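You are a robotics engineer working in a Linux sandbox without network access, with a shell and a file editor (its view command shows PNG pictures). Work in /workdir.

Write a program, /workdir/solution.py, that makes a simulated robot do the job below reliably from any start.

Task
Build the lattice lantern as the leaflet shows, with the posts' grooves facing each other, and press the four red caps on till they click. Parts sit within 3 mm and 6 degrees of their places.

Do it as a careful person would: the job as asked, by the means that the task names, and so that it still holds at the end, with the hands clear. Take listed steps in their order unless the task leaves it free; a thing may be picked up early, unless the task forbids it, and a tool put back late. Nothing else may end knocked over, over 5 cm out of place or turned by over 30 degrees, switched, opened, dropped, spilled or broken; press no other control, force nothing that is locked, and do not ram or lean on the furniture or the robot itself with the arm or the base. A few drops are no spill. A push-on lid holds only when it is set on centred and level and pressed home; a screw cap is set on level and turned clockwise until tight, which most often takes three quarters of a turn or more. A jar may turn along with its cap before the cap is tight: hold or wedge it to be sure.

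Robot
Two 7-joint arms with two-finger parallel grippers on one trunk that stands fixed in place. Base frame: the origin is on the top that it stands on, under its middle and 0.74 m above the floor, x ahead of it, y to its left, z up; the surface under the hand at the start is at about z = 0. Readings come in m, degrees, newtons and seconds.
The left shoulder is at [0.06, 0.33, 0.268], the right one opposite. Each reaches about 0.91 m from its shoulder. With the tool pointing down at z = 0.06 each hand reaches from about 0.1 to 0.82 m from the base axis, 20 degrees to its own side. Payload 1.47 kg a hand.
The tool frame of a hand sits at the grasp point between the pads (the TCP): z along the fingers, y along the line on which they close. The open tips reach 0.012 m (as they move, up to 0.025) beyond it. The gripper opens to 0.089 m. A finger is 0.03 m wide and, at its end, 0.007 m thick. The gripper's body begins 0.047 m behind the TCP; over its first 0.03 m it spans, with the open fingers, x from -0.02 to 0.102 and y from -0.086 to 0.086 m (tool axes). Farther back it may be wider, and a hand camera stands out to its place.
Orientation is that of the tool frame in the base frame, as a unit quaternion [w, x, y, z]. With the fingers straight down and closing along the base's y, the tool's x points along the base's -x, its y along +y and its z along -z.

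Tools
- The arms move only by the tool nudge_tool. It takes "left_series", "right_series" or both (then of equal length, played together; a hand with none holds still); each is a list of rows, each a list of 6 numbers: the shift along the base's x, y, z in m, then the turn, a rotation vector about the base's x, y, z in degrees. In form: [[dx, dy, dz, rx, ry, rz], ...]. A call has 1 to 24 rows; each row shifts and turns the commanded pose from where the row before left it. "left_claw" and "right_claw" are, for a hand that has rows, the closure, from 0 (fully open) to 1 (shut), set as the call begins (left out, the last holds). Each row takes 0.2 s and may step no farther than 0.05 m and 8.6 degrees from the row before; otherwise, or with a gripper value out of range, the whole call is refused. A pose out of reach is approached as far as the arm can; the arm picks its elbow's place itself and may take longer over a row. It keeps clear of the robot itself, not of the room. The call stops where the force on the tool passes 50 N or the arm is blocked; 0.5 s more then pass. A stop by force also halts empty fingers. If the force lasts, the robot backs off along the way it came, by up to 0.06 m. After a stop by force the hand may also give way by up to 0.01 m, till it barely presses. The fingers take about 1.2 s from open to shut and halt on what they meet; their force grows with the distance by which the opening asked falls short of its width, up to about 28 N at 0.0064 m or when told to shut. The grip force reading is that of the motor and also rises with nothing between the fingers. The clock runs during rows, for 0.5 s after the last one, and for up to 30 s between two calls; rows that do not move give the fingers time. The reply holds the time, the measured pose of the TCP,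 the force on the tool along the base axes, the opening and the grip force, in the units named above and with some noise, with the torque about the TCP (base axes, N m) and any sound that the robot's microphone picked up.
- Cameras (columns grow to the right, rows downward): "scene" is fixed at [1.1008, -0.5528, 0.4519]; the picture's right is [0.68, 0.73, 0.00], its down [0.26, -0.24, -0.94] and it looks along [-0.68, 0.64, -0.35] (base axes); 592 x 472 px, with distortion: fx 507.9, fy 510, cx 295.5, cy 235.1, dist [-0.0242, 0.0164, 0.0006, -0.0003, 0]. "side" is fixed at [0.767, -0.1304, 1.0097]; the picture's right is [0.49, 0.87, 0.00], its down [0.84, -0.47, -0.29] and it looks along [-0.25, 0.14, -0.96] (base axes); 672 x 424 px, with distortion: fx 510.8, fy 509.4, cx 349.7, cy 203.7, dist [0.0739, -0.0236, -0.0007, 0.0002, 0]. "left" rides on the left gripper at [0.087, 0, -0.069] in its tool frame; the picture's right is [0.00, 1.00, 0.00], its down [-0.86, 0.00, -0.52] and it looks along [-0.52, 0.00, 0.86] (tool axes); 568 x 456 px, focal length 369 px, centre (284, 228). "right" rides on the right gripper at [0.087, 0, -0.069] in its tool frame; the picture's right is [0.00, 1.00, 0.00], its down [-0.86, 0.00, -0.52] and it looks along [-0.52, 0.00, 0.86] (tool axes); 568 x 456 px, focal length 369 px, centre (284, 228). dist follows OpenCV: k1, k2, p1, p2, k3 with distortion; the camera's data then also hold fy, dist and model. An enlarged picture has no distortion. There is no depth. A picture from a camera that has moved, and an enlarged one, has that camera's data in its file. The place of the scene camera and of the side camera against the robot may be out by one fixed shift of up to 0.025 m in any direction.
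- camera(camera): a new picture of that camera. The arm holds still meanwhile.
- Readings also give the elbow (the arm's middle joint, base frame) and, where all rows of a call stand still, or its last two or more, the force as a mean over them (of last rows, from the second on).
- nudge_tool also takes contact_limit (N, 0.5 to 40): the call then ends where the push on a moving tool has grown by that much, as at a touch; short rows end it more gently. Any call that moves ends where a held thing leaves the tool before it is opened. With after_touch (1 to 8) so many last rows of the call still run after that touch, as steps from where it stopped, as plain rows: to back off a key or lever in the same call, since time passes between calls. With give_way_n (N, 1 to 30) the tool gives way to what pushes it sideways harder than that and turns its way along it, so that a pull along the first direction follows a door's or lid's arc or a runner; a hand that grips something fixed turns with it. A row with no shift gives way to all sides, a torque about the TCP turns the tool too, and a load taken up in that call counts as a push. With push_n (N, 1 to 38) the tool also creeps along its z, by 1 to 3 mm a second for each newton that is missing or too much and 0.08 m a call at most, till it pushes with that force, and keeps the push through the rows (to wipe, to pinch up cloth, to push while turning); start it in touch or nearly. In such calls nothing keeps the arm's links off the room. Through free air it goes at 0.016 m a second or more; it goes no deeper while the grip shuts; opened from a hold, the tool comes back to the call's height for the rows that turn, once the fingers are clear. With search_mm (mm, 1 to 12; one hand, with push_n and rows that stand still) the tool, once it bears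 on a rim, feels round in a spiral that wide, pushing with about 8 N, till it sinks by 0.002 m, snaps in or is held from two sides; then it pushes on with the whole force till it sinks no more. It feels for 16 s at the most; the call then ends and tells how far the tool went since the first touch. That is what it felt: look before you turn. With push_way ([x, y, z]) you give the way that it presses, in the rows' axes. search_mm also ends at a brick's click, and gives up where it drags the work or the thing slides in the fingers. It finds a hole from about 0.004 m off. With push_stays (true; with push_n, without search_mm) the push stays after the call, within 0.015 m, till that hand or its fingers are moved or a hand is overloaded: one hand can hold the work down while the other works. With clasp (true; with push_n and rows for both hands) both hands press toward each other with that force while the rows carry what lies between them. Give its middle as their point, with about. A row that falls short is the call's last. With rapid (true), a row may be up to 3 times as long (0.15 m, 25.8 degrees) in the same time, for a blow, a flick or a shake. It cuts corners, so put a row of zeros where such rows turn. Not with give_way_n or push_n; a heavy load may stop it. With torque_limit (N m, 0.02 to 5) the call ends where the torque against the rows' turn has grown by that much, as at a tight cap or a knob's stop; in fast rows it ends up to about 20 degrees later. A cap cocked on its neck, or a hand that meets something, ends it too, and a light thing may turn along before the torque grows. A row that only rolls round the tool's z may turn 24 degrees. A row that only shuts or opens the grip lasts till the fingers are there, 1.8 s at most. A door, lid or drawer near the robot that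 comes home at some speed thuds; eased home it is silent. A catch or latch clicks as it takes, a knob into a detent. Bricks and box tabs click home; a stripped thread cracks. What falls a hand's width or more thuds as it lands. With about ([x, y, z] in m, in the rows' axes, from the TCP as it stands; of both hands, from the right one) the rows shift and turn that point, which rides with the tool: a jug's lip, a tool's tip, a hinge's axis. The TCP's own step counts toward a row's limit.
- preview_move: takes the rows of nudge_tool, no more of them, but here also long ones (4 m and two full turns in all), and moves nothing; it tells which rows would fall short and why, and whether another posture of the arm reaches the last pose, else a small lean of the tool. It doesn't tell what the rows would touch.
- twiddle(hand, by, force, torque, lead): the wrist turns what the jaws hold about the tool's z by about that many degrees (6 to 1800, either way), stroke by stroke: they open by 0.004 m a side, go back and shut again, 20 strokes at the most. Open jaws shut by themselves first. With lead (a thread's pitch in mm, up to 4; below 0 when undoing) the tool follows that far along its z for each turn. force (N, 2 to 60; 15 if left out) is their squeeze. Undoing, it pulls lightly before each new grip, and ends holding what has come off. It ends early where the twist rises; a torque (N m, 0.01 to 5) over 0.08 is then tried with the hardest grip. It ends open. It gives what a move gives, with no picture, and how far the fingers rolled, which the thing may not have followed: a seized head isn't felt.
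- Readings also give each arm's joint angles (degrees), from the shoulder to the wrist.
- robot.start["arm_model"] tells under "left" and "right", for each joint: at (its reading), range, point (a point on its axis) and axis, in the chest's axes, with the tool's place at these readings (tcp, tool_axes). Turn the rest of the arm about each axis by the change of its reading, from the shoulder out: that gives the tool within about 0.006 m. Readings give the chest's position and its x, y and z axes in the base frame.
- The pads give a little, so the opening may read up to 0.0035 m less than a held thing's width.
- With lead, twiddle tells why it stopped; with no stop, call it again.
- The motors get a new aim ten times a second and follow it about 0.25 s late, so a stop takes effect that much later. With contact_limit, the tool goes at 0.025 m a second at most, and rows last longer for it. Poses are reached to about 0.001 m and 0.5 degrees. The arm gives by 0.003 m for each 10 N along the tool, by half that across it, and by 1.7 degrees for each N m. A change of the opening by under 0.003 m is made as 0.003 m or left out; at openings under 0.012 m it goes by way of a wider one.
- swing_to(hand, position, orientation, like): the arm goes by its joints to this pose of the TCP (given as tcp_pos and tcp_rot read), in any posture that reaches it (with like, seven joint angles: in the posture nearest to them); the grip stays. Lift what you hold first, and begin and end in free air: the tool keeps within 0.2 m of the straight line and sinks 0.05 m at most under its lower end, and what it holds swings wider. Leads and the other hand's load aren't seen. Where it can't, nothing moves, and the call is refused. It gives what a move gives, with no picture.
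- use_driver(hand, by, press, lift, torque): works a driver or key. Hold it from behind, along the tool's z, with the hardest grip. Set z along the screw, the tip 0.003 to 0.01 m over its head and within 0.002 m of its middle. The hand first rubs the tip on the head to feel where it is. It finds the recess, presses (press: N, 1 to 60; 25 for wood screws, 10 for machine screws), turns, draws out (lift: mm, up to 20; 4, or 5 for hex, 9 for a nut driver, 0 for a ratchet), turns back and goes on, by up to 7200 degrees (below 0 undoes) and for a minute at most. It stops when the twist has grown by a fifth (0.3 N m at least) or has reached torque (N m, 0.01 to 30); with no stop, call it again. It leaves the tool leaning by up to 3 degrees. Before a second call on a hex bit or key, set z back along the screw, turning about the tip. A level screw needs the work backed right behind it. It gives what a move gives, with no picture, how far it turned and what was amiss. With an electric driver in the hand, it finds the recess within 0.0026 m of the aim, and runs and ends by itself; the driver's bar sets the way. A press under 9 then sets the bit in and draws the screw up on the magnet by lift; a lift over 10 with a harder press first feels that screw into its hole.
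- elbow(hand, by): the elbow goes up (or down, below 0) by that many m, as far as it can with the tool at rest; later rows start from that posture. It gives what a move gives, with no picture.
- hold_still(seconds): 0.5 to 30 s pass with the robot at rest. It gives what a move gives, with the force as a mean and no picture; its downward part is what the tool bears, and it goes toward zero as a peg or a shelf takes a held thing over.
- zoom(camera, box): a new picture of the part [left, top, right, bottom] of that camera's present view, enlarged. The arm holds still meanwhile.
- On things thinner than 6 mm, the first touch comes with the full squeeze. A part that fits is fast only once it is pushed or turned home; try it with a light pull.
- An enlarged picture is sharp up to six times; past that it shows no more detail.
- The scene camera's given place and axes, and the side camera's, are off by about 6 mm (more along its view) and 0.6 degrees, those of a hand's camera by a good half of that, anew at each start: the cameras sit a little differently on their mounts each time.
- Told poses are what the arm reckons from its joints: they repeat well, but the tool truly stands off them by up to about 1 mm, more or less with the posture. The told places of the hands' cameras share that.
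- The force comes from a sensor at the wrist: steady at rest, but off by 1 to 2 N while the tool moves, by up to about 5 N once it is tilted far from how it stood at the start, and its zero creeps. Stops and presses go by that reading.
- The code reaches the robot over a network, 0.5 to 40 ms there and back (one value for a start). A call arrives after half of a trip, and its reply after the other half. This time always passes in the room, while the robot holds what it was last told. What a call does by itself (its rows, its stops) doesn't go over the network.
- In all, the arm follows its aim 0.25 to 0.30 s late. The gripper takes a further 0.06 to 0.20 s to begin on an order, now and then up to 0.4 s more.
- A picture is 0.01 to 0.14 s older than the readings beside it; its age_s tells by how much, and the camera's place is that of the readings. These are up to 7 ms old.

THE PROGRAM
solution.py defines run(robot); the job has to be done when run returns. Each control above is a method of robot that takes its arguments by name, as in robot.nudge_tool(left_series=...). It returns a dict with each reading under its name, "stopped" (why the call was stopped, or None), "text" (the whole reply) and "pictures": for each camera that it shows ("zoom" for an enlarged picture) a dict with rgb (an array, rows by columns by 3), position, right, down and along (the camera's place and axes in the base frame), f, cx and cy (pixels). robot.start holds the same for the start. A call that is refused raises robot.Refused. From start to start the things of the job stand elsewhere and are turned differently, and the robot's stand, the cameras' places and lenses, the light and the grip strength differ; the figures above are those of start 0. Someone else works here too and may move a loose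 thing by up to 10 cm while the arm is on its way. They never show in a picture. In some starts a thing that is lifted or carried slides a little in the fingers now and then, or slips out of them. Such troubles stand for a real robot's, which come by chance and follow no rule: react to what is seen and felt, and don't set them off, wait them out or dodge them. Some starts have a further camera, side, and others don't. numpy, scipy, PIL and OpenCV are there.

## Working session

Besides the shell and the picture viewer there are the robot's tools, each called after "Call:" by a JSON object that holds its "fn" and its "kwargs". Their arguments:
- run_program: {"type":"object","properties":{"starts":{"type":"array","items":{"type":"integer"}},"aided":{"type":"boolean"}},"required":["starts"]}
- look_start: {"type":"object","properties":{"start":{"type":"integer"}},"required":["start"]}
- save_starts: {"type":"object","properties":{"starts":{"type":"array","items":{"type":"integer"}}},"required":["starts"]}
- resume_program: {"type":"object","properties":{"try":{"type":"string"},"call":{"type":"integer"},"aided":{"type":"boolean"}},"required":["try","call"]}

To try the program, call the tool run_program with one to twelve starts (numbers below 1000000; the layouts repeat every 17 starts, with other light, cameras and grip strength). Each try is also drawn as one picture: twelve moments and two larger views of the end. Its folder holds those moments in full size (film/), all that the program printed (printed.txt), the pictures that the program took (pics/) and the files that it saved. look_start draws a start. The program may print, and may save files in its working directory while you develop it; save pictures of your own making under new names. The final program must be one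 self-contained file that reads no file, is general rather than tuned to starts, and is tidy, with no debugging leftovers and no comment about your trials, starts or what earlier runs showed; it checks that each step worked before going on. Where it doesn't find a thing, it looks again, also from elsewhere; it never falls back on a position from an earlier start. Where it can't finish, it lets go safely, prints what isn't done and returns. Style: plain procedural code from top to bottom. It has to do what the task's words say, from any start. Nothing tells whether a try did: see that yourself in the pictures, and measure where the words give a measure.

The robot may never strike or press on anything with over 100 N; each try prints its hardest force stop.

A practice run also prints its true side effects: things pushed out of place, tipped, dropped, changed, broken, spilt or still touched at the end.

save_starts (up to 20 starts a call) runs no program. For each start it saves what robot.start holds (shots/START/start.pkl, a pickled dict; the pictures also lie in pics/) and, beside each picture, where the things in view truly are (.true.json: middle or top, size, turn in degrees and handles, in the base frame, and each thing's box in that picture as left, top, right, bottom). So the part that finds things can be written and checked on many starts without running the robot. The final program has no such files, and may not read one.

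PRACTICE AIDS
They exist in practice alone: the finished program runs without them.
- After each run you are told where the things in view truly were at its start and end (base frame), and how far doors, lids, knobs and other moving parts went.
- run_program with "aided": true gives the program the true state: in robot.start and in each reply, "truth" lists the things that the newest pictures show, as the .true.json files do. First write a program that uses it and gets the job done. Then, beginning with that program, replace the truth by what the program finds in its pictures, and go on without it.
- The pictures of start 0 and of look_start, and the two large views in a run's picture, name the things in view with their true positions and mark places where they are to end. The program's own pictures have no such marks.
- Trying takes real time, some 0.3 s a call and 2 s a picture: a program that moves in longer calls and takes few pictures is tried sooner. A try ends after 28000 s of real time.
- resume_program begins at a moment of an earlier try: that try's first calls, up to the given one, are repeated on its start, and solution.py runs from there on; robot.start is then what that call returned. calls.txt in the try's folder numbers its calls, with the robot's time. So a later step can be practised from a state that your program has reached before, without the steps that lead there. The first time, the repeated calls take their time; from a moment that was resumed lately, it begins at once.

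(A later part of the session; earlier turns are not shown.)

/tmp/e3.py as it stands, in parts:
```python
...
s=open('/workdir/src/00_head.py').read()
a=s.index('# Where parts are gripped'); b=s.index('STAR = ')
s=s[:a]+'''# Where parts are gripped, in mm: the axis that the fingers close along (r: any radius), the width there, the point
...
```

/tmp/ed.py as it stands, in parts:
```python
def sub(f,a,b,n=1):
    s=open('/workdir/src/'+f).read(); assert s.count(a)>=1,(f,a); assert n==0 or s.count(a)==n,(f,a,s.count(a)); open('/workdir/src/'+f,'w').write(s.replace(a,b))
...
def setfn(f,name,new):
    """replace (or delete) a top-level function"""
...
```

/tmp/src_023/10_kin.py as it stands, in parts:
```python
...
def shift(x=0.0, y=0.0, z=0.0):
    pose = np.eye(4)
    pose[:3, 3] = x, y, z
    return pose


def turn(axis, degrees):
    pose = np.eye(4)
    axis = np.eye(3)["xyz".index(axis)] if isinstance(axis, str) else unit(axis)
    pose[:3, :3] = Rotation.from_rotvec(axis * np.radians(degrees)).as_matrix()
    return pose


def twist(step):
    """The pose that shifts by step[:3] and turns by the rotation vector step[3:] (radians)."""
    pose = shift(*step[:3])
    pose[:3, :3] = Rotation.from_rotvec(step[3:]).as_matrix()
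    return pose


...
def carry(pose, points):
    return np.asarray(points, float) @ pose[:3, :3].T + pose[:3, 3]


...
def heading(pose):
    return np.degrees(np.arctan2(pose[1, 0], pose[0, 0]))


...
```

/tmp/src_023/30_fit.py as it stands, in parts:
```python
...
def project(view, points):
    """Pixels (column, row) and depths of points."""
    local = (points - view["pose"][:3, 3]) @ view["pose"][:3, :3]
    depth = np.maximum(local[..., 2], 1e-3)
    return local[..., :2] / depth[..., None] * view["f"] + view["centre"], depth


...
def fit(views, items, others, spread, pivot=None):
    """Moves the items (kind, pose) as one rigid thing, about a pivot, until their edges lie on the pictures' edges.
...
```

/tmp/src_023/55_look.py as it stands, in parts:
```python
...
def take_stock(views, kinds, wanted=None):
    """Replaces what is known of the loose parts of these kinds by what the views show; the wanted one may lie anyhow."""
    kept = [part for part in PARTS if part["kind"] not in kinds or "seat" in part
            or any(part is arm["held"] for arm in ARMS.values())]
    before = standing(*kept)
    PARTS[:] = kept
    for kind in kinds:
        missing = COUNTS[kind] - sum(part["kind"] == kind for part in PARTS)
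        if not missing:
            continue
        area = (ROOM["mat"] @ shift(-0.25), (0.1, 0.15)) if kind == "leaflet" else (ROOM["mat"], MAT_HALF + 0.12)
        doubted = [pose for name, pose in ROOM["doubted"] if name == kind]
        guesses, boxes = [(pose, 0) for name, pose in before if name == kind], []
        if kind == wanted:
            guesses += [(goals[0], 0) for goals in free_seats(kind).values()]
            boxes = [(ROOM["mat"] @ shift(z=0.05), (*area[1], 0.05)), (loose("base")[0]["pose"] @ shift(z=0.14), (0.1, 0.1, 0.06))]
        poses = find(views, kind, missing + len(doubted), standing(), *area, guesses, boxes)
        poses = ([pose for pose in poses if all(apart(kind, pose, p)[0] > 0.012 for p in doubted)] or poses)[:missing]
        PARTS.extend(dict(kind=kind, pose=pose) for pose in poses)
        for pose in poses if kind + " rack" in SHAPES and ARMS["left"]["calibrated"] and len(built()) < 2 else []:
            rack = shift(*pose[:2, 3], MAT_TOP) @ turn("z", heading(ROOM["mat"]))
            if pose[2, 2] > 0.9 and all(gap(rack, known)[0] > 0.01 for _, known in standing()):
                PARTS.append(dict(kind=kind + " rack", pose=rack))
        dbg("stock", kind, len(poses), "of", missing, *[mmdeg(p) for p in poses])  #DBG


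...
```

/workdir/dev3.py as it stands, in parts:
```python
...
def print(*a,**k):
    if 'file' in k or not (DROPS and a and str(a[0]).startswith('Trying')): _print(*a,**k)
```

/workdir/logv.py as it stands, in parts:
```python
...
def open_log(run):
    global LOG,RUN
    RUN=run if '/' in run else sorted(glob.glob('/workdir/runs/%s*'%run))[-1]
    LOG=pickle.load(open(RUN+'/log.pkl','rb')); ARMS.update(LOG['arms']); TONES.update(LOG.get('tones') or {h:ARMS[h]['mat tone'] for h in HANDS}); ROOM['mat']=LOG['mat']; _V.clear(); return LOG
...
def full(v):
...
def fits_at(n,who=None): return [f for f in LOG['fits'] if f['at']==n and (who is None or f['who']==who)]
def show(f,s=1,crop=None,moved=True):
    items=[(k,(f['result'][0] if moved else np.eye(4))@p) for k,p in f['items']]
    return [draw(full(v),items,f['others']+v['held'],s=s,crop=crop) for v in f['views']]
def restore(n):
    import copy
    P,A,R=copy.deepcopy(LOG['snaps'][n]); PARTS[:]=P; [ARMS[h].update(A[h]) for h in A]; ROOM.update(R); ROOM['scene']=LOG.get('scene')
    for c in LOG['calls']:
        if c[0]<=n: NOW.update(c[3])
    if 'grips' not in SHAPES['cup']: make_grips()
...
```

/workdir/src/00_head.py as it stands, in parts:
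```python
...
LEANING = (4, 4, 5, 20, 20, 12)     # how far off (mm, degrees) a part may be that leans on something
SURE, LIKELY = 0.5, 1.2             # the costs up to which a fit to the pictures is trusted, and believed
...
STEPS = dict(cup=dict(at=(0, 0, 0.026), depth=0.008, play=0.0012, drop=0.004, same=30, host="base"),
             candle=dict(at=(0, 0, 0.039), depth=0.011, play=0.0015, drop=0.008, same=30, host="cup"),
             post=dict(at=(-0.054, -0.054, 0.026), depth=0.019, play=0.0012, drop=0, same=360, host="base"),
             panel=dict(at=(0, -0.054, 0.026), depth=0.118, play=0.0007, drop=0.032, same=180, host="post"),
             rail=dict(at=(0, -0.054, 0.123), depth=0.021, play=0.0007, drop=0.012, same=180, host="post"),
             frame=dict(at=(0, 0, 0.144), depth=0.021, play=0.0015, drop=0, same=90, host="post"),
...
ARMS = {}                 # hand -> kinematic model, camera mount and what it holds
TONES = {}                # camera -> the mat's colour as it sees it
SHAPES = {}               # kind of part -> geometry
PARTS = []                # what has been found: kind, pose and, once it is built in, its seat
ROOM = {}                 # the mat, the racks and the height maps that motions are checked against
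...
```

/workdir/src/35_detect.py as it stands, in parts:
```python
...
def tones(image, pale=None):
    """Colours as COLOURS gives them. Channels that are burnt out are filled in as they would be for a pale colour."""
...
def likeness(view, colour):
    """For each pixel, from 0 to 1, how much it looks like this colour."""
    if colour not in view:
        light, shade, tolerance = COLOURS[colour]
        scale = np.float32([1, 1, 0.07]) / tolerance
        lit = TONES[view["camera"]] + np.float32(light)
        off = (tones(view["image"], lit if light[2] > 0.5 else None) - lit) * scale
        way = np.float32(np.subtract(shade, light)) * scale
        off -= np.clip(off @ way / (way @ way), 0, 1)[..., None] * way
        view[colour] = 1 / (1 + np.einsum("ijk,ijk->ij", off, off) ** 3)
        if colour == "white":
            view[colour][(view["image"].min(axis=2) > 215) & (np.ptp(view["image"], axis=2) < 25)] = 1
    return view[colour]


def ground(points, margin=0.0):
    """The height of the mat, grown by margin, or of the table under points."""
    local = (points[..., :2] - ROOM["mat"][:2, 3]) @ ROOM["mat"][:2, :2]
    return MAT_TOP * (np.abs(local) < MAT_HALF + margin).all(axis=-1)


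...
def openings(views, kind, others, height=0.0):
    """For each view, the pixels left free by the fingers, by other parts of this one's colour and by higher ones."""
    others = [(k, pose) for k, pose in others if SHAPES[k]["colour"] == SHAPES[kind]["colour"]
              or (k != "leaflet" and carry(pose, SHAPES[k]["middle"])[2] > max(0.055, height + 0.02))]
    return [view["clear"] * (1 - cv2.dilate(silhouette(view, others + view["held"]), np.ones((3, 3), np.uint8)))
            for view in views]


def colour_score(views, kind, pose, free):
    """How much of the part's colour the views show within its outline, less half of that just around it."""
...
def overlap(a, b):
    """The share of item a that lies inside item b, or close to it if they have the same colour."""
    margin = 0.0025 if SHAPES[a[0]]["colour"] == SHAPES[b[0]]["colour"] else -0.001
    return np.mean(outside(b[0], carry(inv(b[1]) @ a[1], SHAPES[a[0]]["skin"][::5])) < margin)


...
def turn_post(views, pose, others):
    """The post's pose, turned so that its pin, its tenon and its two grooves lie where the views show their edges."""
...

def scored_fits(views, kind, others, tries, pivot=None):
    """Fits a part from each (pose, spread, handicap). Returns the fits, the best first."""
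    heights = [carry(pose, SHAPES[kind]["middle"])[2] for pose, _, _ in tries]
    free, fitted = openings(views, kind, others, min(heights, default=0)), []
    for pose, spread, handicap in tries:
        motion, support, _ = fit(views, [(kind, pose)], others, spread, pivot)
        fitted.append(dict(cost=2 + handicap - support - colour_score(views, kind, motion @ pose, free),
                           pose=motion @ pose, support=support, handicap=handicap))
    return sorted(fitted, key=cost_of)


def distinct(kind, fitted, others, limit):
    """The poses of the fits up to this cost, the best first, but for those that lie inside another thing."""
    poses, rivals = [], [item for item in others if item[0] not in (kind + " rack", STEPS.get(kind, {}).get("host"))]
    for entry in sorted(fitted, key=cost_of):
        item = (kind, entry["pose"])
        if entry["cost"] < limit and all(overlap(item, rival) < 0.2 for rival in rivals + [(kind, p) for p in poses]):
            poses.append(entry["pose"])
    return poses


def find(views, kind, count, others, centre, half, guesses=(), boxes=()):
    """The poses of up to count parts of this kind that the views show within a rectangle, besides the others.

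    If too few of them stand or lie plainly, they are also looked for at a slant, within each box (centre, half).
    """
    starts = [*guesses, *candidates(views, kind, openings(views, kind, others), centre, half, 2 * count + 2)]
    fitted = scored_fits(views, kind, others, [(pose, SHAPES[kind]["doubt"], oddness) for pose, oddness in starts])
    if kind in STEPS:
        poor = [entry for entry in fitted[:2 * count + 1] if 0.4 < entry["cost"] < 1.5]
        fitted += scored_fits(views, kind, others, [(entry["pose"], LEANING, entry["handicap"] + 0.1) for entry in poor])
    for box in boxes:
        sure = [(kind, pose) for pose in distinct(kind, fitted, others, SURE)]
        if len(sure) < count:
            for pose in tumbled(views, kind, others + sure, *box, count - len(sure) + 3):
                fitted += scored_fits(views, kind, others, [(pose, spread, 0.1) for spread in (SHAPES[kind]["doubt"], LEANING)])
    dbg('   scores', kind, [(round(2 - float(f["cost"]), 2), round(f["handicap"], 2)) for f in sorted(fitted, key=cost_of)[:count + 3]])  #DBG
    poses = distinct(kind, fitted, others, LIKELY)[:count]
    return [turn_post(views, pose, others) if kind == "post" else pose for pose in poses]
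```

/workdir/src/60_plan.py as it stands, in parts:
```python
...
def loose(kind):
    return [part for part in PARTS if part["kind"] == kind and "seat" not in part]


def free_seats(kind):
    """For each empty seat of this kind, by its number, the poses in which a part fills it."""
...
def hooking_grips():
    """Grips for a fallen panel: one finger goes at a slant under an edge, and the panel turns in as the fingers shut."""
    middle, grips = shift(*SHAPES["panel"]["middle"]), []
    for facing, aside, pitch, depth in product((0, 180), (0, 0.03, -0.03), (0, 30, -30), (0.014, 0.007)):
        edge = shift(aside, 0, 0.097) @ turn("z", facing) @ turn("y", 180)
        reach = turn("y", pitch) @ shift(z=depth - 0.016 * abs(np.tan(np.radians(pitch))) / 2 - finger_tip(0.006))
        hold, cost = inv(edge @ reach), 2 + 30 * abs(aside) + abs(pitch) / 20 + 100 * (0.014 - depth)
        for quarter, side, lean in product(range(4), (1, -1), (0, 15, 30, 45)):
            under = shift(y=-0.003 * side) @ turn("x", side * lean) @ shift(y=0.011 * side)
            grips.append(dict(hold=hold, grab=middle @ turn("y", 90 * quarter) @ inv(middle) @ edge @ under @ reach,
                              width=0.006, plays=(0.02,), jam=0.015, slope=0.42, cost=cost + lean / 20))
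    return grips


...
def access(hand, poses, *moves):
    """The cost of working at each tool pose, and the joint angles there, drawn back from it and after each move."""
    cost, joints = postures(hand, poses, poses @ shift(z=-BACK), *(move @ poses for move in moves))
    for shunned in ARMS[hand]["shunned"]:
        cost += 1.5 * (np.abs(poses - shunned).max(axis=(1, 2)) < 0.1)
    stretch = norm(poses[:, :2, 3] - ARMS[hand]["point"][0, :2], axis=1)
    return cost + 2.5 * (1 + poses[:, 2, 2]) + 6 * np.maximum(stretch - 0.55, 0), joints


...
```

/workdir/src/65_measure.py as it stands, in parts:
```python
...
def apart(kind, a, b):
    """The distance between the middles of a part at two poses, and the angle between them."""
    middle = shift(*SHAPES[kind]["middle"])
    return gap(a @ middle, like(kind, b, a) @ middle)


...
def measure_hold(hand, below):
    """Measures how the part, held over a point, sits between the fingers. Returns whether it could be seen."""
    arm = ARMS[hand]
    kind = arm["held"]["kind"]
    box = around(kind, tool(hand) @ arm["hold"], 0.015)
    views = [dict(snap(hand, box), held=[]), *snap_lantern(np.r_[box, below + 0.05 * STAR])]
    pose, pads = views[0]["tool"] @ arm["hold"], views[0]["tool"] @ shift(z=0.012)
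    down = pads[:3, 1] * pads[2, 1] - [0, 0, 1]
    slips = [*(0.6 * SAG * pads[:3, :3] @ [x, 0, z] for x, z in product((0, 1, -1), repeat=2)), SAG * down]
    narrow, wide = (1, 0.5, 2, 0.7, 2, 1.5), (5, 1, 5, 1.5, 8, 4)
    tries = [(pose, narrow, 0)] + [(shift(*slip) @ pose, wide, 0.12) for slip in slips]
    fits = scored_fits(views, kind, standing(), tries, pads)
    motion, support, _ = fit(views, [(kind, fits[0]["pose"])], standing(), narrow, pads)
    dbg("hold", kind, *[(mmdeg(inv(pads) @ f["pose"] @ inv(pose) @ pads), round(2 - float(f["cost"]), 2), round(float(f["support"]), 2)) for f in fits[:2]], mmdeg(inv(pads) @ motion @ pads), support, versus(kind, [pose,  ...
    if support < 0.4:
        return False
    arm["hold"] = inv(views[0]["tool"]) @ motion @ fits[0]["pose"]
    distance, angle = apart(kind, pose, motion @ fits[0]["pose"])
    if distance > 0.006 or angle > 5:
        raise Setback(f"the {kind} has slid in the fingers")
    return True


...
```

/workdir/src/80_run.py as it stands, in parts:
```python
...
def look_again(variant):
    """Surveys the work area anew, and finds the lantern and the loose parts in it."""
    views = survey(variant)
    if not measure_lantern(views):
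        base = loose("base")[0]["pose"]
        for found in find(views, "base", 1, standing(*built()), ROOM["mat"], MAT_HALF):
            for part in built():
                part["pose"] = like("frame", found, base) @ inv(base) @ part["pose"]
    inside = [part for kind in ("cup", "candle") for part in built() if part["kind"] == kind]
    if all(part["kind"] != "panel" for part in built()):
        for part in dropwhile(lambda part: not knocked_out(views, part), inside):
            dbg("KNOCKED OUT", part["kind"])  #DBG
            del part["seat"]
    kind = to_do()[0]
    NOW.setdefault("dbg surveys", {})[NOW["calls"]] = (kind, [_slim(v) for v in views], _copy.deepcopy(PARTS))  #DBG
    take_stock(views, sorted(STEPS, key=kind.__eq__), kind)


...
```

View /workdir/v/a.png

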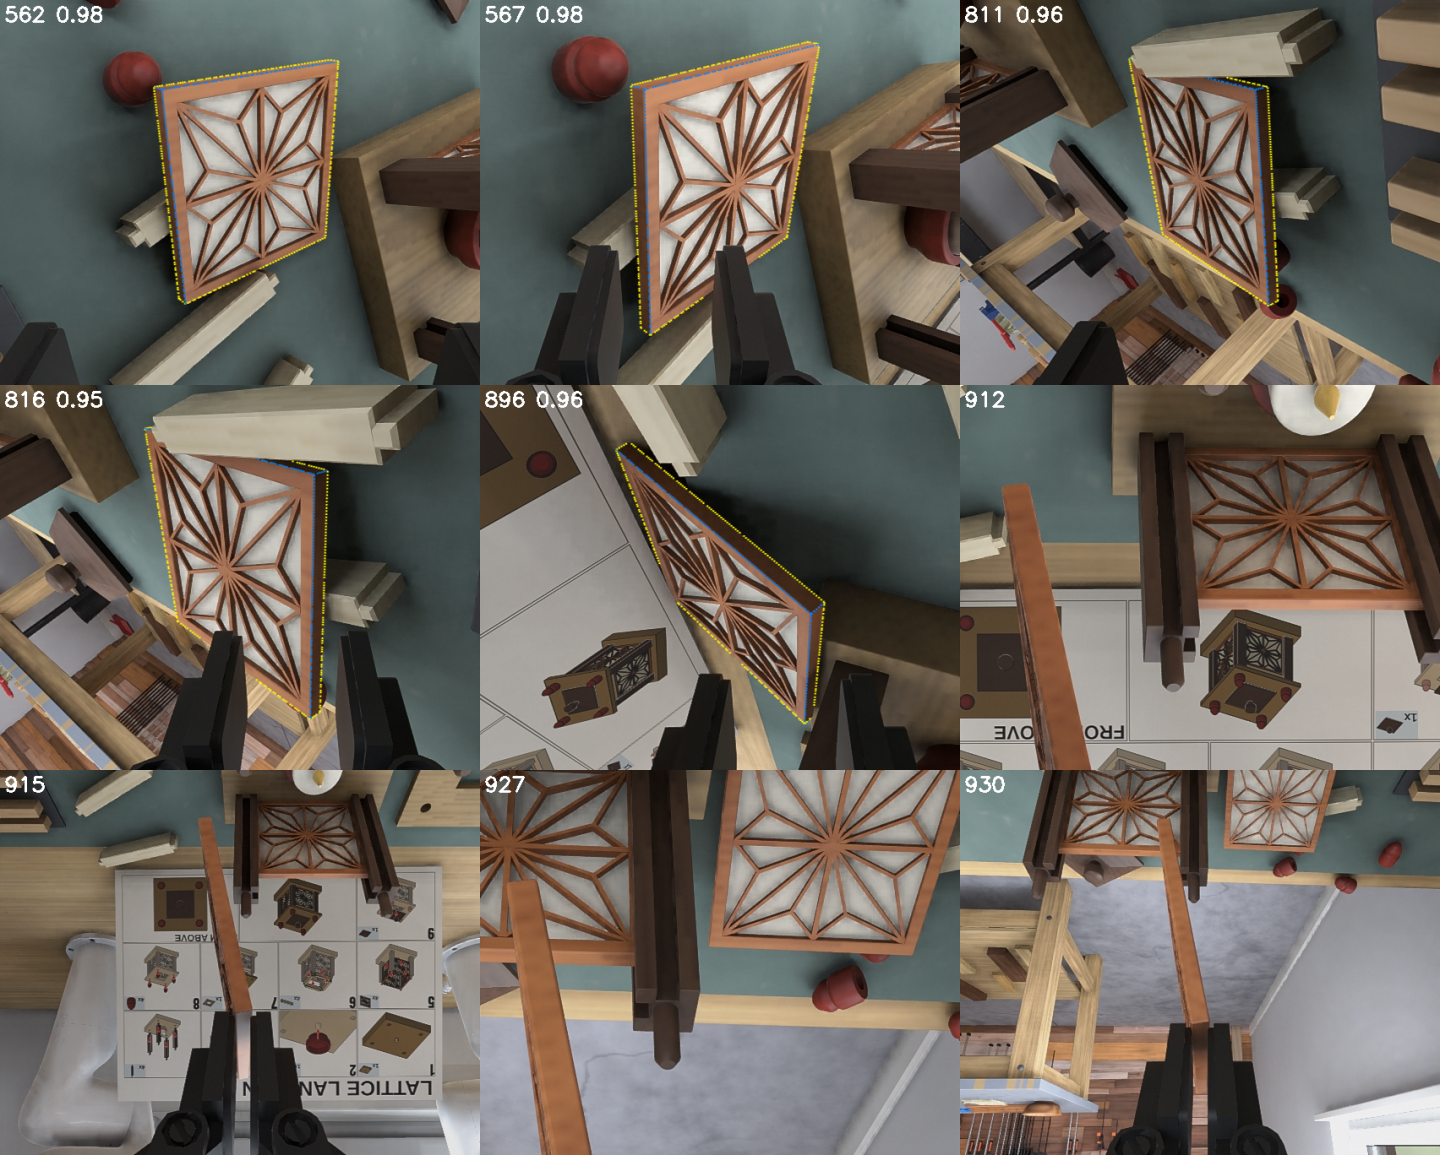

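```bash
cd /workdir && cat > /tmp/e5.py <<'EOF'
exec(open('/tmp/ed.py').read())
sub('35_detect.py','''            view[colour][(view["image"].min(axis=2) > 215) & (np.ptp(view["image"], axis=2) < 25)] = 1
''','''            view[colour][(view["image"].min(axis=2) > 215) & (np.ptp(view["image"], axis=2) < 25)] = 1
        if colour == "cherry":
            cell = np.ones((int(0.035 * view["f"]) * 2 + 1,) * 2, np.uint8)
            paper = cv2.morphologyEx(view[colour], cv2.MORPH_CLOSE, cell) * (1 - likeness(view, "mat"))
            view[colour] = np.maximum(view[colour], paper)
''')
sub('35_detect.py','"""For each pixel, from 0 to 1, how much it looks like this colour."""','"""For each pixel, from 0 to 1, how much it looks like this colour. The paper in a cherry lattice counts as cherry."""')
sub('35_detect.py','''"""For each view, the pixels left free by the fingers, by other parts of this one's colour and by higher ones."""
    others = [(k, pose) for k, pose in others if SHAPES[k]["colour"] == SHAPES[kind]["colour"]
''','''"""For each view, the pixels left free by the fingers, by panels, by parts of this one's colour and by higher ones."""
    others = [(k, pose) for k, pose in others if SHAPES[k]["colour"] in ("cherry", SHAPES[kind]["colour"])
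''')
setfn('35_detect.py','scored_fits','''
def scored(views, kind, others, fitted):
    """Gives each fit a cost, by its edges' support and the colour that the others leave to it. The best comes first."""
    heights = [carry(entry["pose"], SHAPES[kind]["middle"])[2] for entry in fitted]
    free = openings(views, kind, others, min(heights, default=0))
    return sorted((dict(entry, cost=2 + entry["handicap"] - entry["support"] - colour_score(views, kind, entry["pose"], free))
                   for entry in fitted), key=cost_of)


def scored_fits(views, kind, others, tries, pivot=None):
    """Fits a part from each (pose, spread, handicap). Returns the fits, the best first."""
    fitted = []
    for pose, spread, handicap in tries:
        motion, support, _ = fit(views, [(kind, pose)], others, spread, pivot)
        fitted.append(dict(pose=motion @ pose, support=support, handicap=handicap))
    return scored(views, kind, others, fitted)
''')
setfn('35_detect.py','distinct','''
def possible(kind, pose, others):
    """Whether a part can lie so: neither sunk into the table nor inside another thing."""
    corners, supports = carry(pose, SHAPES[kind]["corners"]), (kind + " rack", STEPS.get(kind, {}).get("host"))
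    return ((corners[:, 2] - ground(corners, -0.01)).min() > -0.015
            and all(overlap((kind, pose), item) < 0.2 for item in others if item[0] not in supports))


def distinct(views, kind, count, others, fitted, limit):
    """Up to count parts (kind, pose) from the fits below this cost. Each is judged by what the earlier ones leave."""
    found = []
    fitted = sorted((entry for entry in fitted if entry["cost"] < limit + 0.2 and possible(kind, entry["pose"], others)), key=cost_of)
    while fitted and fitted[0]["cost"] < limit and len(found) < count:
        found.append((kind, fitted[0]["pose"]))
        fitted = [entry for entry in fitted if possible(kind, entry["pose"], found[-1:])]
        if fitted and fitted[0]["cost"] > SURE / 2 and len(found) < count:
            fitted = scored(views, kind, others + found, fitted)
    return found
''')
sub('35_detect.py','''        sure = [(kind, pose) for pose in distinct(kind, fitted, others, SURE)]
''','''        sure = distinct(views, kind, count, others, fitted, SURE)
''')
sub('35_detect.py','''    poses = distinct(kind, fitted, others, LIKELY)[:count]
    return [turn_post(views, pose, others) if kind == "post" else pose for pose in poses]''','''    return [turn_post(views, pose, others) if kind == "post" else pose
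            for _, pose in distinct(views, kind, count, others, fitted, LIKELY)]''')
sub('55_look.py','''        PARTS.extend(dict(kind=kind, pose=pose) for pose in poses)
''','''        if wanted not in (None, kind):
            unseen = [old for old, _ in guesses if all(apart(kind, old, pose)[0] > 0.02 for pose in poses)]
            poses = (poses + unseen)[:missing]
        PARTS.extend(dict(kind=kind, pose=pose) for pose in poses)
''')
sub('55_look.py','''"""Replaces what is known of the loose parts of these kinds by what the views show; the wanted one may lie anyhow."""''','''"""Replaces what is known of the loose parts of these kinds by what the views show.

    Parts of the wanted kind may lie anyhow. Others that they may hide are still kept clear of where they were.
    """''')
sub('80_run.py','''    take_stock(views, sorted(STEPS, key=kind.__eq__), kind)''','''    for name in [kind, *(name for name in STEPS if name != kind)]:
        take_stock(views, [name], kind)''')
sub('60_plan.py','''        for quarter, side, lean in product(range(4), (1, -1), (0, 15, 30, 45)):
            under = shift(y=-0.003 * side) @ turn("x", side * lean) @ shift(y=0.011 * side)''','''        for quarter, side, lean, clear in product(range(4), (1, -1), (0, 15, 30, 45), (0.006, 0.003)):
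            under = shift(y=-0.003 * side) @ turn("x", side * lean) @ shift(y=(0.013 - clear) * side)''')
sub('60_plan.py','cost=cost + lean / 20))','cost=cost + lean / 20 + 0.006 / clear))')
sub('60_plan.py','2 + 30 * abs(aside)','1 + 30 * abs(aside)')
sub('60_plan.py','''        cost += 1.5 * (np.abs(poses - shunned).max(axis=(1, 2)) < 0.1)
''','''        cost += 1.5 * (np.abs(poses - shunned).max(axis=(1, 2)) < 0.1) + (norm((poses - shunned)[:, :3, 3], axis=1) < 0.02)
''')
sub('65_measure.py','''    tries = [(pose, narrow, 0)] + [''','''    tries = [(pose, narrow, 0), (pose, LEANING, 0.2)] + [''')
EOF
python /tmp/e5.py; cat /tmp/t2.py; cat > /tmp/t11.py <<'EOF'
# re-run the close measurements of a kind
exec(open('/workdir/logv.py').read())
import re
SC=[]
def dbg(*a):
    if a[0]=='   scores': SC.append(a[2][:3])
def pose_of(s): x=np.array(re.split('[ |]',s),float); return twist(np.r_[x[:3]/1e3,np.radians(x[3:])])
kind=sys.argv[1]
for r in sys.argv[2:]:
    L=open_log(r)
    for l in open(RUN+'/dbg.txt'):
        m=re.match(r'\[(\d+) .*measured %s \((.*?)\) -> (?:\((.*)\))?'%kind,l)
        if not m: continue
        n=int(m[1]); f=[f for f in fits_at(n,'scored_fits') if f['items'][0][0]==kind][0]; V=[full(v) for v in f['views']]; pose=pose_of(m[2])
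        near = shift(*carry(pose, SHAPES[kind]["middle"])) @ turn("z", heading(ROOM["mat"])); t=time.time()
        P=find(V,kind,1,f['others'],near,(0.01,0.01),[(pose,0)],[(near,(0.02,0.02,0.008))])
        d=lambda a,b:'%.1fmm %.1f'%(apart(kind,a,b)[0]*1e3,apart(kind,a,b)[1])
        print(r[-2:],n,'up' if pose[2,2]>.97 else 'fallen','| vs guess',d(pose,P[0]) if P else None,'| vs old',d(pose_of(m[3]),P[0]) if P and m[3] else (bool(m[3]),bool(P)),[s[0] for s in SC[-1]],'%.0fs'%(time.time()-t),flush=True)
EOF
(python /tmp/t11.py panel 024_start68 024_start70 > /tmp/o1 2>&1 &  python /tmp/t11.py panel 024_start72 024_start81 > /tmp/o2 2>&1; wait); cat /tmp/o1 /tmp/o2
```

```text
# first-survey stock on logged surveys, against the truth
exec(open('/workdir/logv.py').read())
import sys,json
SC={}
def dbg(*a):
    if a[0].strip()=='scores': SC[a[1]]=[s for s,_ in a[2]]
runs=[r for p in sys.argv[2:] for r in sorted(glob.glob('/workdir/runs/'+p+'*'))][int(sys.argv[1])::2]
for r in runs:
    L=open_log(r)
    if not L.get('survey'): continue
    s=int(r.split('start')[1])%17
    T=[t for f in glob.glob('/workdir/shots/%d/pics/*.true.json'%s) for t in (lambda j: j if isinstance(j,list) else j.get('things',[]))(json.load(open(f))) if t['name'] in KIND and 'centre' in t]
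    V=[full(v) for v in L['survey']]; PARTS.clear(); ROOM['doubted']=[]
    for a in ARMS.values(): a['held']=None
    take_stock(V,tuple(COUNTS)); out=r[-11:]
    for k in COUNTS:
        P=[p for p in PARTS if p['kind']==k]; tt=[t['centre'] for t in T if KIND[t['name']]==k]
        e=[norm(carry(p['pose'],SHAPES[k]['middle'])[:2]-np.array(tt)[:,:2],axis=1).min()*1e3 for p in P] if tt else [0]
        out+=' %s%s %.2f'%(k[:3],'' if len(P)==COUNTS[k] else '(%d!)'%len(P),SC[k][0])+(' e%d!'%max(e) if e and max(e)>6 else '')
    print(out,flush=True)
68 393 up | vs guess 2.6mm 2.8 | vs old 0.0mm 0.1 [1.73, 1.73, 1.15] 1s
68 443 up | vs guess 1.0mm 2.2 | vs old 0.1mm 0.1 [1.76, 1.67, 1.04] 1s
68 450 fallen | vs guess None | vs old (False, False) [0.48] 0s
68 484 up | vs guess 0.8mm 0.4 | vs old 0.0mm 0.0 [1.87, 1.22, 1.14] 1s
68 543 up | vs guess 1.5mm 1.3 | vs old 0.1mm 0.0 [1.74, 1.73, 1.16] 1s
68 594 up | vs guess 2.6mm 0.3 | vs old 0.0mm 0.0 [1.73, 1.7, 1.11] 1s
68 657 up | vs guess 1.6mm 0.2 | vs old 0.0mm 0.0 [1.63, 1.62] 0s
68 708 fallen | vs guess 0.5mm 0.8 | vs old 0.1mm 0.1 [1.63] 0s
68 716 fallen | vs guess None | vs old (False, False) [0.53, 0.49] 0s
68 748 fallen | vs guess 0.3mm 0.3 | vs old 0.1mm 0.0 [1.87, 0.99, 0.99] 1s
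68 846 fallen | vs guess None | vs old (False, False) [0.52, 0.5] 0s
68 879 fallen | vs guess None | vs old (False, False) [0.53, 0.46] 0s
68 911 fallen | vs guess 76.8mm 20.6 | vs old 29.0mm 69.3 [1.5, 1.47, 1.43] 4s
68 919 up | vs guess 7.5mm 4.2 | vs old 8.5mm 11.3 [1.4, 1.24, 1.23] 4s
68 954 fallen | vs guess 83.6mm 26.9 | vs old 81.5mm 25.3 [1.36, 1.34, 1.12] 1s
68 973 up | vs guess 32.3mm 115.2 | vs old 41.4mm 108.7 [1.07, 1.07, 0.85] 3s
68 980 fallen | vs guess 39.2mm 26.5 | vs old 39.1mm 28.9 [1.54, 1.4, 1.19] 1s
68 996 fallen | vs guess 1.0mm 2.2 | vs old 24.2mm 74.9 [1.39, 1.27, 1.26] 4s
68 1004 fallen | vs guess 4.8mm 0.2 | vs old 0.0mm 0.0 [1.61, 1.45, 1.35] 1s
70 411 up | vs guess 0.5mm 0.2 | vs old 0.0mm 0.1 [1.73, 1.73, 1.1] 1s
70 461 up | vs guess 2.4mm 2.3 | vs old 0.1mm 0.0 [1.55, 1.46, 0.94] 1s
70 469 fallen | vs guess None | vs old (False, False) [0.59, 0.43] 1s
70 502 up | vs guess 1.2mm 0.3 | vs old 0.1mm 0.2 [1.72, 1.66, 1.1] 1s
70 562 fallen | vs guess 2.6mm 3.5 | vs old 0.0mm 0.0 [1.96, 1.04, 0.87] 1s
70 577 fallen | vs guess 1.3mm 0.1 | vs old 0.0mm 0.0 [1.92, 1.17, 0.85] 1s
70 593 fallen | vs guess 3.1mm 0.9 | vs old 57.8mm 109.3 [1.9, 1.5, 1.09] 1s
70 600 up | vs guess 1.7mm 1.5 | vs old 0.0mm 0.0 [1.68, 1.65] 0s
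70 651 up | vs guess 26.0mm 80.8 | vs old 22.5mm 91.9 [1.37, 1.36, 1.3] 4s
70 658 fallen | vs guess 1.8mm 1.5 | vs old 0.0mm 0.0 [1.92, 1.19, 1.05] 1s
70 716 up | vs guess 4.1mm 1.2 | vs old 0.1mm 0.0 [1.71, 1.7, 1.13] 1s
70 766 fallen | vs guess None | vs old (False, False) [0.77, 0.59] 1s
70 802 fallen | vs guess 6.4mm 0.4 | vs old 0.1mm 0.0 [1.86, 1.45, 1.17] 1s
70 811 fallen | vs guess 1.8mm 0.5 | vs old 0.0mm 0.0 [1.82, 0.81, 0.78] 1s
70 827 fallen | vs guess 1.3mm 0.9 | vs old 0.0mm 0.0 [1.95, 1.09, 0.96] 1s
70 842 fallen | vs guess 3.5mm 0.6 | vs old 0.1mm 0.0 [1.86, 1.46, 1.05] 1s
70 851 fallen | vs guess 0.4mm 0.4 | vs old 0.1mm 0.0 [1.79, 0.79, 0.75] 1s
70 876 fallen | vs guess 3.9mm 1.4 | vs old 74.4mm 86.1 [1.93, 1.53, 1.07] 1s
70 884 fallen | vs guess 70.5mm 86.1 | vs old 12.0mm 4.0 [1.37, 1.32, 1.27] 1s
70 891 fallen | vs guess 1.0mm 0.4 | vs old 0.1mm 0.0 [1.93, 0.97, 0.92] 0s
72 389 up | vs guess 0.9mm 0.3 | vs old 0.1mm 0.0 [1.59, 1.57, 1.49] 1s
72 433 up | vs guess 0.4mm 0.4 | vs old 0.1mm 0.0 [1.61, 1.59, 1.51] 1s
72 483 up | vs guess 0.7mm 1.3 | vs old 0.0mm 0.0 [1.92, 1.92, 1.03] 1s
72 492 fallen | vs guess None | vs old (False, False) [1.63, 1.52, 0.21] 1s
72 528 up | vs guess 1.9mm 1.0 | vs old 0.1mm 0.0 [1.66, 1.66] 0s
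72 582 up | vs guess 1.8mm 0.5 | vs old 0.1mm 0.0 [1.87, 1.87] 0s
72 632 up | vs guess 3.5mm 4.7 | vs old 2.0mm 4.2 [1.54, 1.44, 1.05] 1s
72 641 fallen | vs guess None | vs old (False, False) [0.49] 0s
72 675 up | vs guess 0.5mm 1.2 | vs old 0.1mm 0.0 [1.75, 1.74] 1s
72 732 fallen | vs guess 0.5mm 5.6 | vs old 0.1mm 0.0 [1.77, 1.03, 1.0] 2s
72 748 fallen | vs guess 6.8mm 5.0 | vs old 5.2mm 3.5 [1.53, 1.47, 0.91] 1s
72 764 fallen | vs guess 11.4mm 4.4 | vs old 0.1mm 0.0 [1.76, 0.93, 0.92] 1s
72 781 fallen | vs guess 10.0mm 3.1 | vs old 0.0mm 0.0 [1.74, 1.02, 1.02] 1s
72 797 fallen | vs guess 7.1mm 4.7 | vs old (False, True) [1.39, 1.31, 1.29] 5s
72 832 fallen | vs guess 1.0mm 0.3 | vs old 0.0mm 0.0 [1.79, 0.93, 0.87] 1s
81 399 up | vs guess 3.6mm 1.4 | vs old 0.6mm 0.7 [1.67, 1.61, 0.55] 1s
81 449 up | vs guess 3.8mm 2.9 | vs old 0.0mm 0.0 [1.67, 1.67, 1.11] 1s
81 505 up | vs guess 1.7mm 0.7 | vs old 0.6mm 0.7 [1.67, 1.66, 1.08] 1s
81 554 up | vs guess 4.0mm 4.5 | vs old 0.1mm 0.0 [1.55, 1.45, 1.44] 2s
81 562 fallen | vs guess 1.1mm 1.3 | vs old 0.0mm 0.0 [1.84, 1.01, 0.92] 2s
81 618 fallen | vs guess 2.1mm 0.5 | vs old 0.0mm 0.0 [1.71, 1.28, 1.23] 2s
81 671 fallen | vs guess 19.0mm 61.3 | vs old 18.1mm 61.4 [1.78, 1.78, 1.78] 4s
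81 784 fallen | vs guess 4.1mm 14.6 | vs old 14.7mm 70.6 [1.07, 1.04, 0.65] 4s
81 792 fallen | vs guess 3.1mm 4.7 | vs old 0.0mm 0.0 [1.7, 0.72, 0.69] 1s
81 848 fallen | vs guess 5.3mm 7.2 | vs old 0.0mm 0.0 [1.94, 1.26, 0.84] 1s
81 863 fallen | vs guess 0.2mm 0.1 | vs old 0.0mm 0.0 [1.92, 1.17, 0.82] 1s
81 878 fallen | vs guess 0.7mm 0.7 | vs old 62.3mm 112.2 [1.92, 1.08, 1.03] 1s
81 912 fallen | vs guess 2.3mm 1.1 | vs old 61.3mm 116.9 [1.89, 0.96, 0.95] 2s
81 946 fallen | vs guess 0.7mm 0.6 | vs old 57.7mm 85.5 [1.9, 1.1, 1.02] 1s
81 984 fallen | vs guess 1.0mm 0.9 | vs old 55.8mm 85.2 [1.87, 1.03, 1.02] 1s
81 1018 fallen | vs guess 2.1mm 0.9 | vs old 59.3mm 114.6 [1.89, 1.05, 0.99] 1s
81 1052 fallen | vs guess 1.0mm 0.5 | vs old 60.8mm 116.5 [1.89, 1.1, 1.06] 1s
81 1091 fallen | vs guess 1.3mm 1.6 | vs old 57.6mm 85.6 [1.9, 1.52, 1.06] 1s
```

```bash
cd /workdir && cat > /tmp/t12.py <<'EOF'
# re-run the re-surveys
exec(open('/workdir/logv.py').read())
import copy
SC={}
def dbg(*a):
    if a[0]=='   scores': SC[a[1]]=[s for s,_ in a[2]]
for r in sys.argv[1:]:
    L=open_log(r); ims=[]
    for n,(kind,views,parts) in L['surveys'].items():
        restore(max(k for k in L['snaps'] if k<n)); PARTS[:]=copy.deepcopy(parts)
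        for a in ARMS.values(): a['held']=None
        V=[full(v) for v in views]; t=time.time(); ROOM['doubted']=[]
        take_stock(V,[kind],kind); t=time.time()-t
        out=['(%d %d %d %s)'%(*(carry(p['pose'],SHAPES[kind]['middle'])*1e3),'U' if p['pose'][2,2]>.97 else 'n%.0f'%np.degrees(np.arccos(abs(p['pose'][2,1])))) for p in loose(kind)]
        print(r[-2:],n,kind,len(out),'of',len(free_seats(kind)),*out,SC[kind],'%.0fs'%t,flush=True)
EOF
(python /tmp/t12.py 024_start68 024_start70 > /tmp/o1 2>&1 &  python /tmp/t12.py 024_start72 024_start81 > /tmp/o2 2>&1; wait); cat /tmp/o1 /tmp/o2
```

```text
68 434 panel 4 of 4 (491 325 64 U) (347 325 65 U) (393 327 64 U) (433 243 61 U) [1.76, 1.76, 1.73, 1.72, 1.68, 1.65, 1.2] 11s
68 476 panel 4 of 4 (491 324 64 U) (425 183 60 n90) (346 325 65 U) (393 325 66 U) [1.74, 1.73, 1.67, 1.67, 1.66, 1.66, 1.66] 12s
68 586 panel 2 of 3 (491 324 65 U) (395 324 66 U) [1.74, 1.73, 1.66, 1.64, 1.2, 1.11] 4s
68 699 panel 1 of 2 (424 42 81 n48) [1.47, 1.47, 1.46, 1.46, 1.46] 14s
68 741 panel 2 of 2 (424 43 82 n48) (428 29 72 n68) [1.41, 1.33, 1.33, 1.32, 1.32] 18s
68 838 panel 1 of 1 (384 4 105 U) [1.28, 1.25, 1.24, 1.1] 9s
68 871 panel 1 of 1 (391 12 115 n82) [1.25, 1.2, 1.18, 1.15] 11s
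68 904 panel 1 of 1 (487 14 113 n85) [1.07, 1.07, 1.07, 1.06] 13s
68 946 panel 1 of 1 (485 -24 104 n90) [1.0, 0.98, 0.98, 0.98] 13s
70 453 panel 3 of 4 (347 323 64 U) (444 323 65 U) (396 323 64 U) [1.73, 1.71, 1.68, 1.67, 1.6, 1.59, 1.5] 11s
70 494 panel 4 of 4 (348 323 65 U) (396 323 65 U) (444 323 64 U) (373 324 71 n59) [1.59, 1.58, 1.52, 1.51, 1.5, 1.49, 1.48] 12s
70 643 panel 3 of 3 (345 324 62 U) (470 151 37 n20) (371 19 89 U) [1.73, 1.71, 1.06, 1.06, 1.06, 1.01] 16s
70 759 panel 2 of 2 (312 78 27 n24) (512 180 34 n18) [1.31, 1.3, 1.29, 1.26, 1.24] 17s
70 793 panel 2 of 2 (312 78 27 n25) (512 181 34 n17) [1.5, 1.38, 1.32, 1.32, 1.32] 11s
72 425 panel 4 of 4 (489 321 65 U) (440 320 64 U) (344 320 64 U) (391 322 64 U) [1.82, 1.78, 1.75, 1.65, 1.65, 1.64, 1.56] 7s
72 475 panel 4 of 4 (344 319 64 U) (392 319 64 U) (440 320 65 U) (371 325 48 n89) [1.63, 1.63, 1.54, 1.53, 1.51, 1.49, 1.43] 11s
72 520 panel 3 of 4 (439 320 64 U) (341 320 63 U) (392 320 63 U) [1.66, 1.66, 1.65, 1.64, 1.55, 1.54, 1.46] 10s
72 624 panel 2 of 3 (344 319 64 U) (401 24 179 n67) [1.6, 1.13, 1.13, 1.07, 1.03, 1.02] 10s
72 668 panel 3 of 3 (344 319 65 U) (382 157 40 n8) (381 62 168 n85) [1.6, 1.6, 1.51, 1.05, 0.95, 0.95] 10s
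72 824 panel 2 of 2 (351 127 41 n17) (328 127 16 n3) [1.15, 1.06, 1.05, 1.05, 1.05] 10s
81 441 panel 4 of 4 (720 235 64 U) (686 270 63 U) (652 306 63 U) (587 128 36 n3) [1.82, 1.81, 1.74, 1.74, 1.69, 1.64, 1.14] 10s
81 546 panel 3 of 3 (693 238 75 n61) (721 235 68 U) (588 128 37 n4) [1.69, 1.69, 1.69, 1.69, 1.68, 1.68] 15s
81 662 panel 2 of 2 (739 197 87 n81) (645 253 30 n12) [1.29, 1.25, 1.19, 1.18, 0.92] 5s
81 903 panel 1 of 1 (641 252 32 n16) [1.02, 1.02, 1.02, 1.02] 14s
81 937 panel 1 of 1 (641 253 34 n16) [1.15, 1.07, 1.07, 1.07] 9s
81 974 panel 1 of 1 (642 252 34 n16) [1.26, 1.26, 1.24, 1.24] 10s
81 1009 panel 1 of 1 (641 252 33 n16) [0.99, 0.99, 0.98, 0.98] 9s
81 1043 panel 1 of 1 (641 253 34 n17) [1.11, 1.11, 1.1, 1.1] 10s
81 1081 panel 1 of 1 (642 252 34 n16) [1.24, 1.24, 1.23, 1.23] 12s
81 1116 panel 1 of 1 (641 252 33 n16) [0.99, 0.99, 0.99, 0.99] 12s
```

```bash
cd /workdir && cat > /tmp/t13.py <<'EOF'
exec(open('/workdir/logv.py').read())
rows=[]
for r,n,pt in (('024_start81',903,(.641,.252,.033)),('024_start68',434,(.424,.087,.06)),('024_start70',453,(.5,.16,.03))):
    L=open_log(r); V=[full(v) for v in L['surveys'][n][1]]; row=[]; row2=[]
    for v in V:
        px=project(v,np.array(pt))[0]
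        if (px>40).all() and (px<[528,416]).all() and len(row)<6:
            M=np.float32([[1.5,0,110-1.5*px[0]],[0,1.5,110-1.5*px[1]]])
            row.append(cv2.warpAffine(v['image'][...,::-1].astype(np.uint8),M,(220,220))); row2.append(cv2.warpAffine(np.uint8(likeness(v,'cherry')*255),M,(220,220))[...,None].repeat(3,2))
    for x in (row,row2): rows.append(np.hstack(x+[0*row[0]]*(6-len(x))))
cv2.imwrite('v/a.png',np.vstack(rows))
EOF
python /tmp/t13.py
```

```text
(no output)
```

View /workdir/v/a.png

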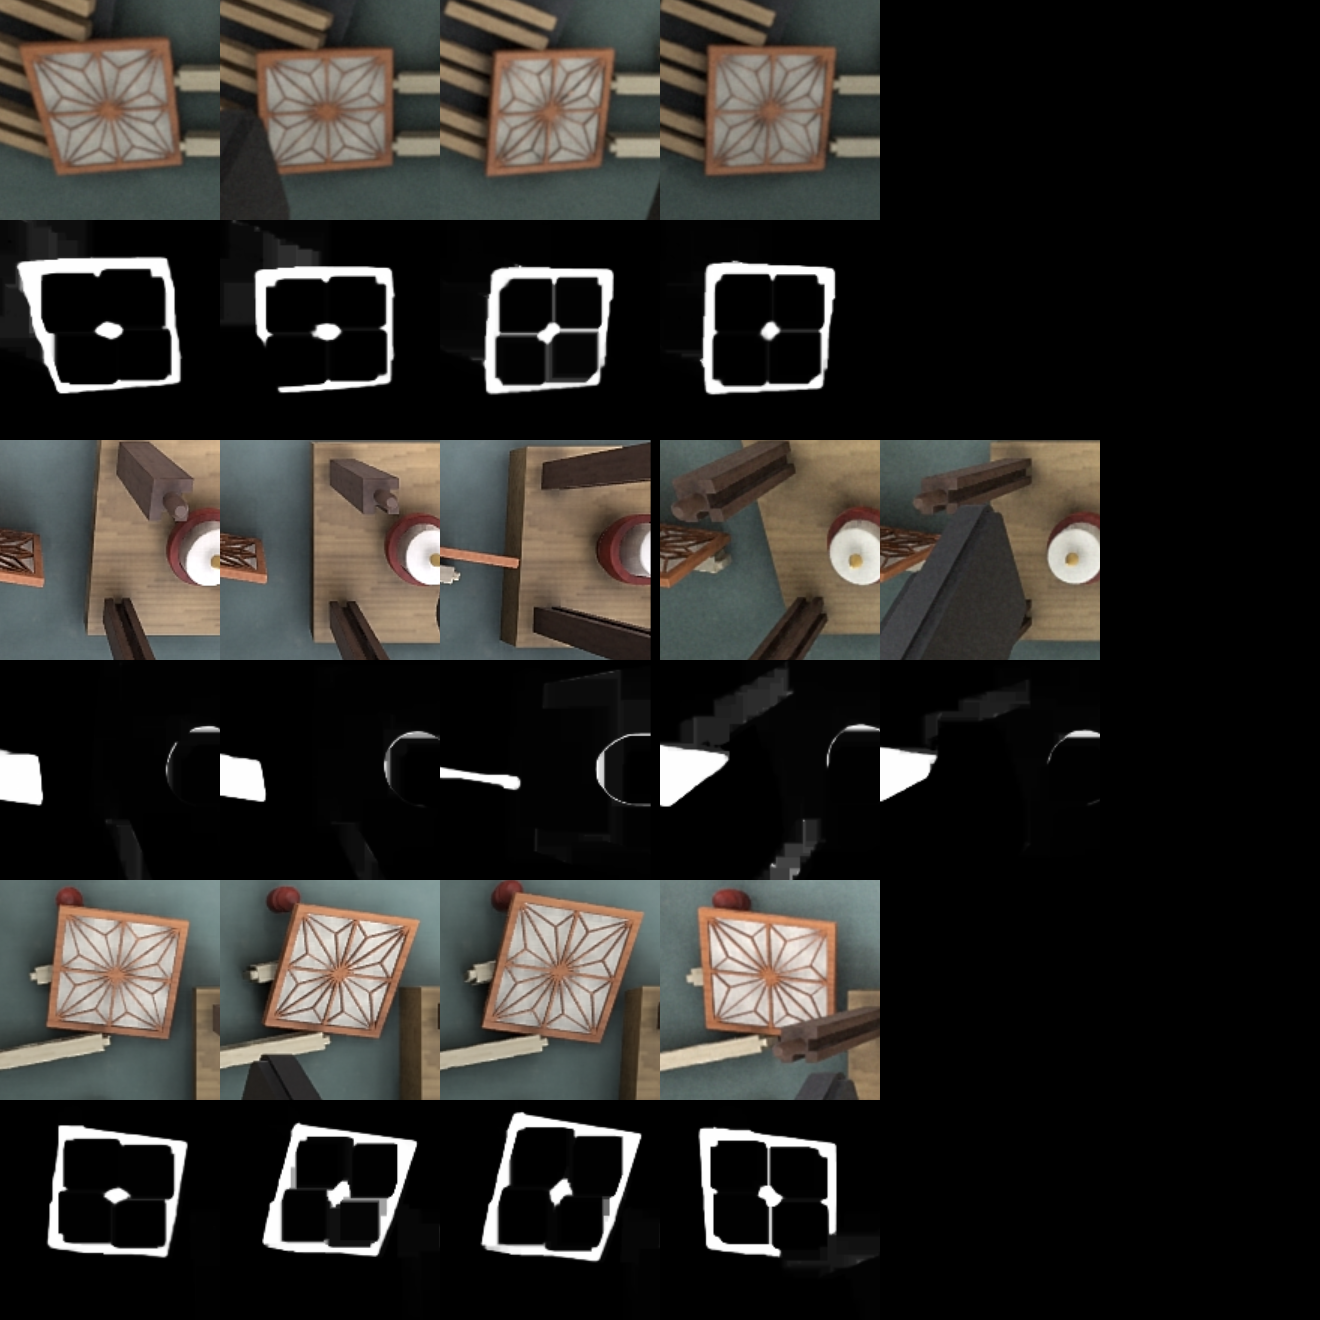

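```bash
cd /workdir && cat > /tmp/t14.py <<'EOF'
exec(open('/workdir/logv.py').read())
for r,n,pt in (('024_start81',903,(.641,.252,.033)),('024_start70',453,(.5,.155,.03)),('024_start70',759,(.312,.078,.027)),('024_start72',668,(.382,.157,.04))):
    L=open_log(r); V=[full(v) for v in L['surveys'][n][1]]
    for v in V:
        px=project(v,np.array(pt))[0]
        if (px>40).all() and (px<[528,416]).all():
            x,y=px.astype(int); t=(tones(v['image'])-TONES[v['camera']])[y-18:y+18,x-18:x+18].reshape(-1,3); t=t[np.argsort(t[:,0])]
            print(r[-2:],v['camera'][0],*[t[int(q*len(t))-20:int(q*len(t))+20].mean(0) for q in (.05,.3,.6,.8,.95)])
EOF
python /tmp/t14.py
```

```text
81 l [ 0.18 -0.02  0.6 ] [ 0.22 -0.04  0.45] [ 0.27 -0.06  0.34] [ 0.36 -0.11  0.22] [ 0.52 -0.26  0.14]
81 l [ 0.18 -0.02  0.57] [ 0.22 -0.04  0.44] [ 0.28 -0.06  0.32] [ 0.38 -0.12  0.13] [ 0.53 -0.25  0.09]
81 l [ 0.18 -0.02  0.66] [ 0.22 -0.04  0.5 ] [ 0.28 -0.06  0.35] [ 0.37 -0.11  0.24] [ 0.5  -0.22  0.19]
81 l [ 0.18 -0.02  0.54] [ 0.22 -0.04  0.41] [ 0.26 -0.06  0.25] [ 0.35 -0.1   0.14] [ 0.49 -0.21  0.12]
70 l [ 0.17 -0.02  0.7 ] [ 0.22 -0.03  0.6 ] [ 0.28 -0.07  0.41] [ 0.35 -0.11  0.31] [ 0.5  -0.23  0.23]
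70 l [ 0.17 -0.02  0.73] [ 0.21 -0.03  0.63] [ 0.28 -0.07  0.41] [ 0.36 -0.12  0.29] [ 0.51 -0.25  0.22]
70 l [ 0.17 -0.02  0.65] [ 0.21 -0.03  0.54] [ 0.29 -0.07  0.35] [ 0.37 -0.12  0.23] [ 0.51 -0.25  0.17]
70 r [ 0.17 -0.02  0.55] [ 0.22 -0.04  0.44] [ 0.28 -0.07  0.24] [ 0.36 -0.12  0.13] [ 0.55 -0.31 -0.01]
70 l [ 0.18 -0.02  0.59] [ 0.22 -0.04  0.34] [ 0.29 -0.07 -0.12] [ 0.34 -0.11 -0.17] [ 0.53 -0.28 -0.05]
70 l [ 0.17 -0.02  0.52] [ 0.22 -0.04  0.39] [ 0.29 -0.07 -0.13] [ 0.36 -0.12  0.  ] [ 0.56 -0.33 -0.07]
70 l [ 0.16 -0.01  0.61] [ 0.2  -0.03  0.46] [ 0.26 -0.05  0.23] [ 0.33 -0.1   0.13] [ 0.54 -0.3   0.01]
70 r [ 0.19 -0.03  0.29] [ 0.27 -0.07 -0.02] [ 0.39 -0.16 -0.37] [ 0.51 -0.25 -0.07] [ 0.58 -0.33 -0.48]
70 r [ 0.18 -0.03  0.  ] [ 0.23 -0.04 -0.17] [ 0.4  -0.16 -0.32] [ 0.52 -0.27 -0.06] [ 0.58 -0.36 -0.23]
72 l [ 0.17 -0.02  0.6 ] [ 0.2  -0.03  0.51] [ 0.22 -0.04  0.39] [ 0.26 -0.05  0.32] [ 0.44 -0.16  0.1 ]
72 l [ 0.19 -0.02  0.52] [ 0.24 -0.04  0.42] [ 0.3  -0.07  0.27] [ 0.38 -0.11  0.14] [ 0.5  -0.22  0.11]
72 l [ 0.18 -0.02  0.63] [ 0.21 -0.03  0.48] [ 0.25 -0.05  0.33] [ 0.31 -0.08  0.27] [ 0.5  -0.22  0.13]
72 l [ 0.19 -0.02  0.55] [ 0.25 -0.05  0.44] [ 0.32 -0.08  0.31] [ 0.41 -0.14  0.17] [ 0.52 -0.25  0.16]
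72 r [ 0.18 -0.03  0.41] [ 0.23 -0.04  0.25] [ 0.29 -0.07  0.09] [ 0.37 -0.12 -0.  ] [ 0.56 -0.31 -0.16]
```

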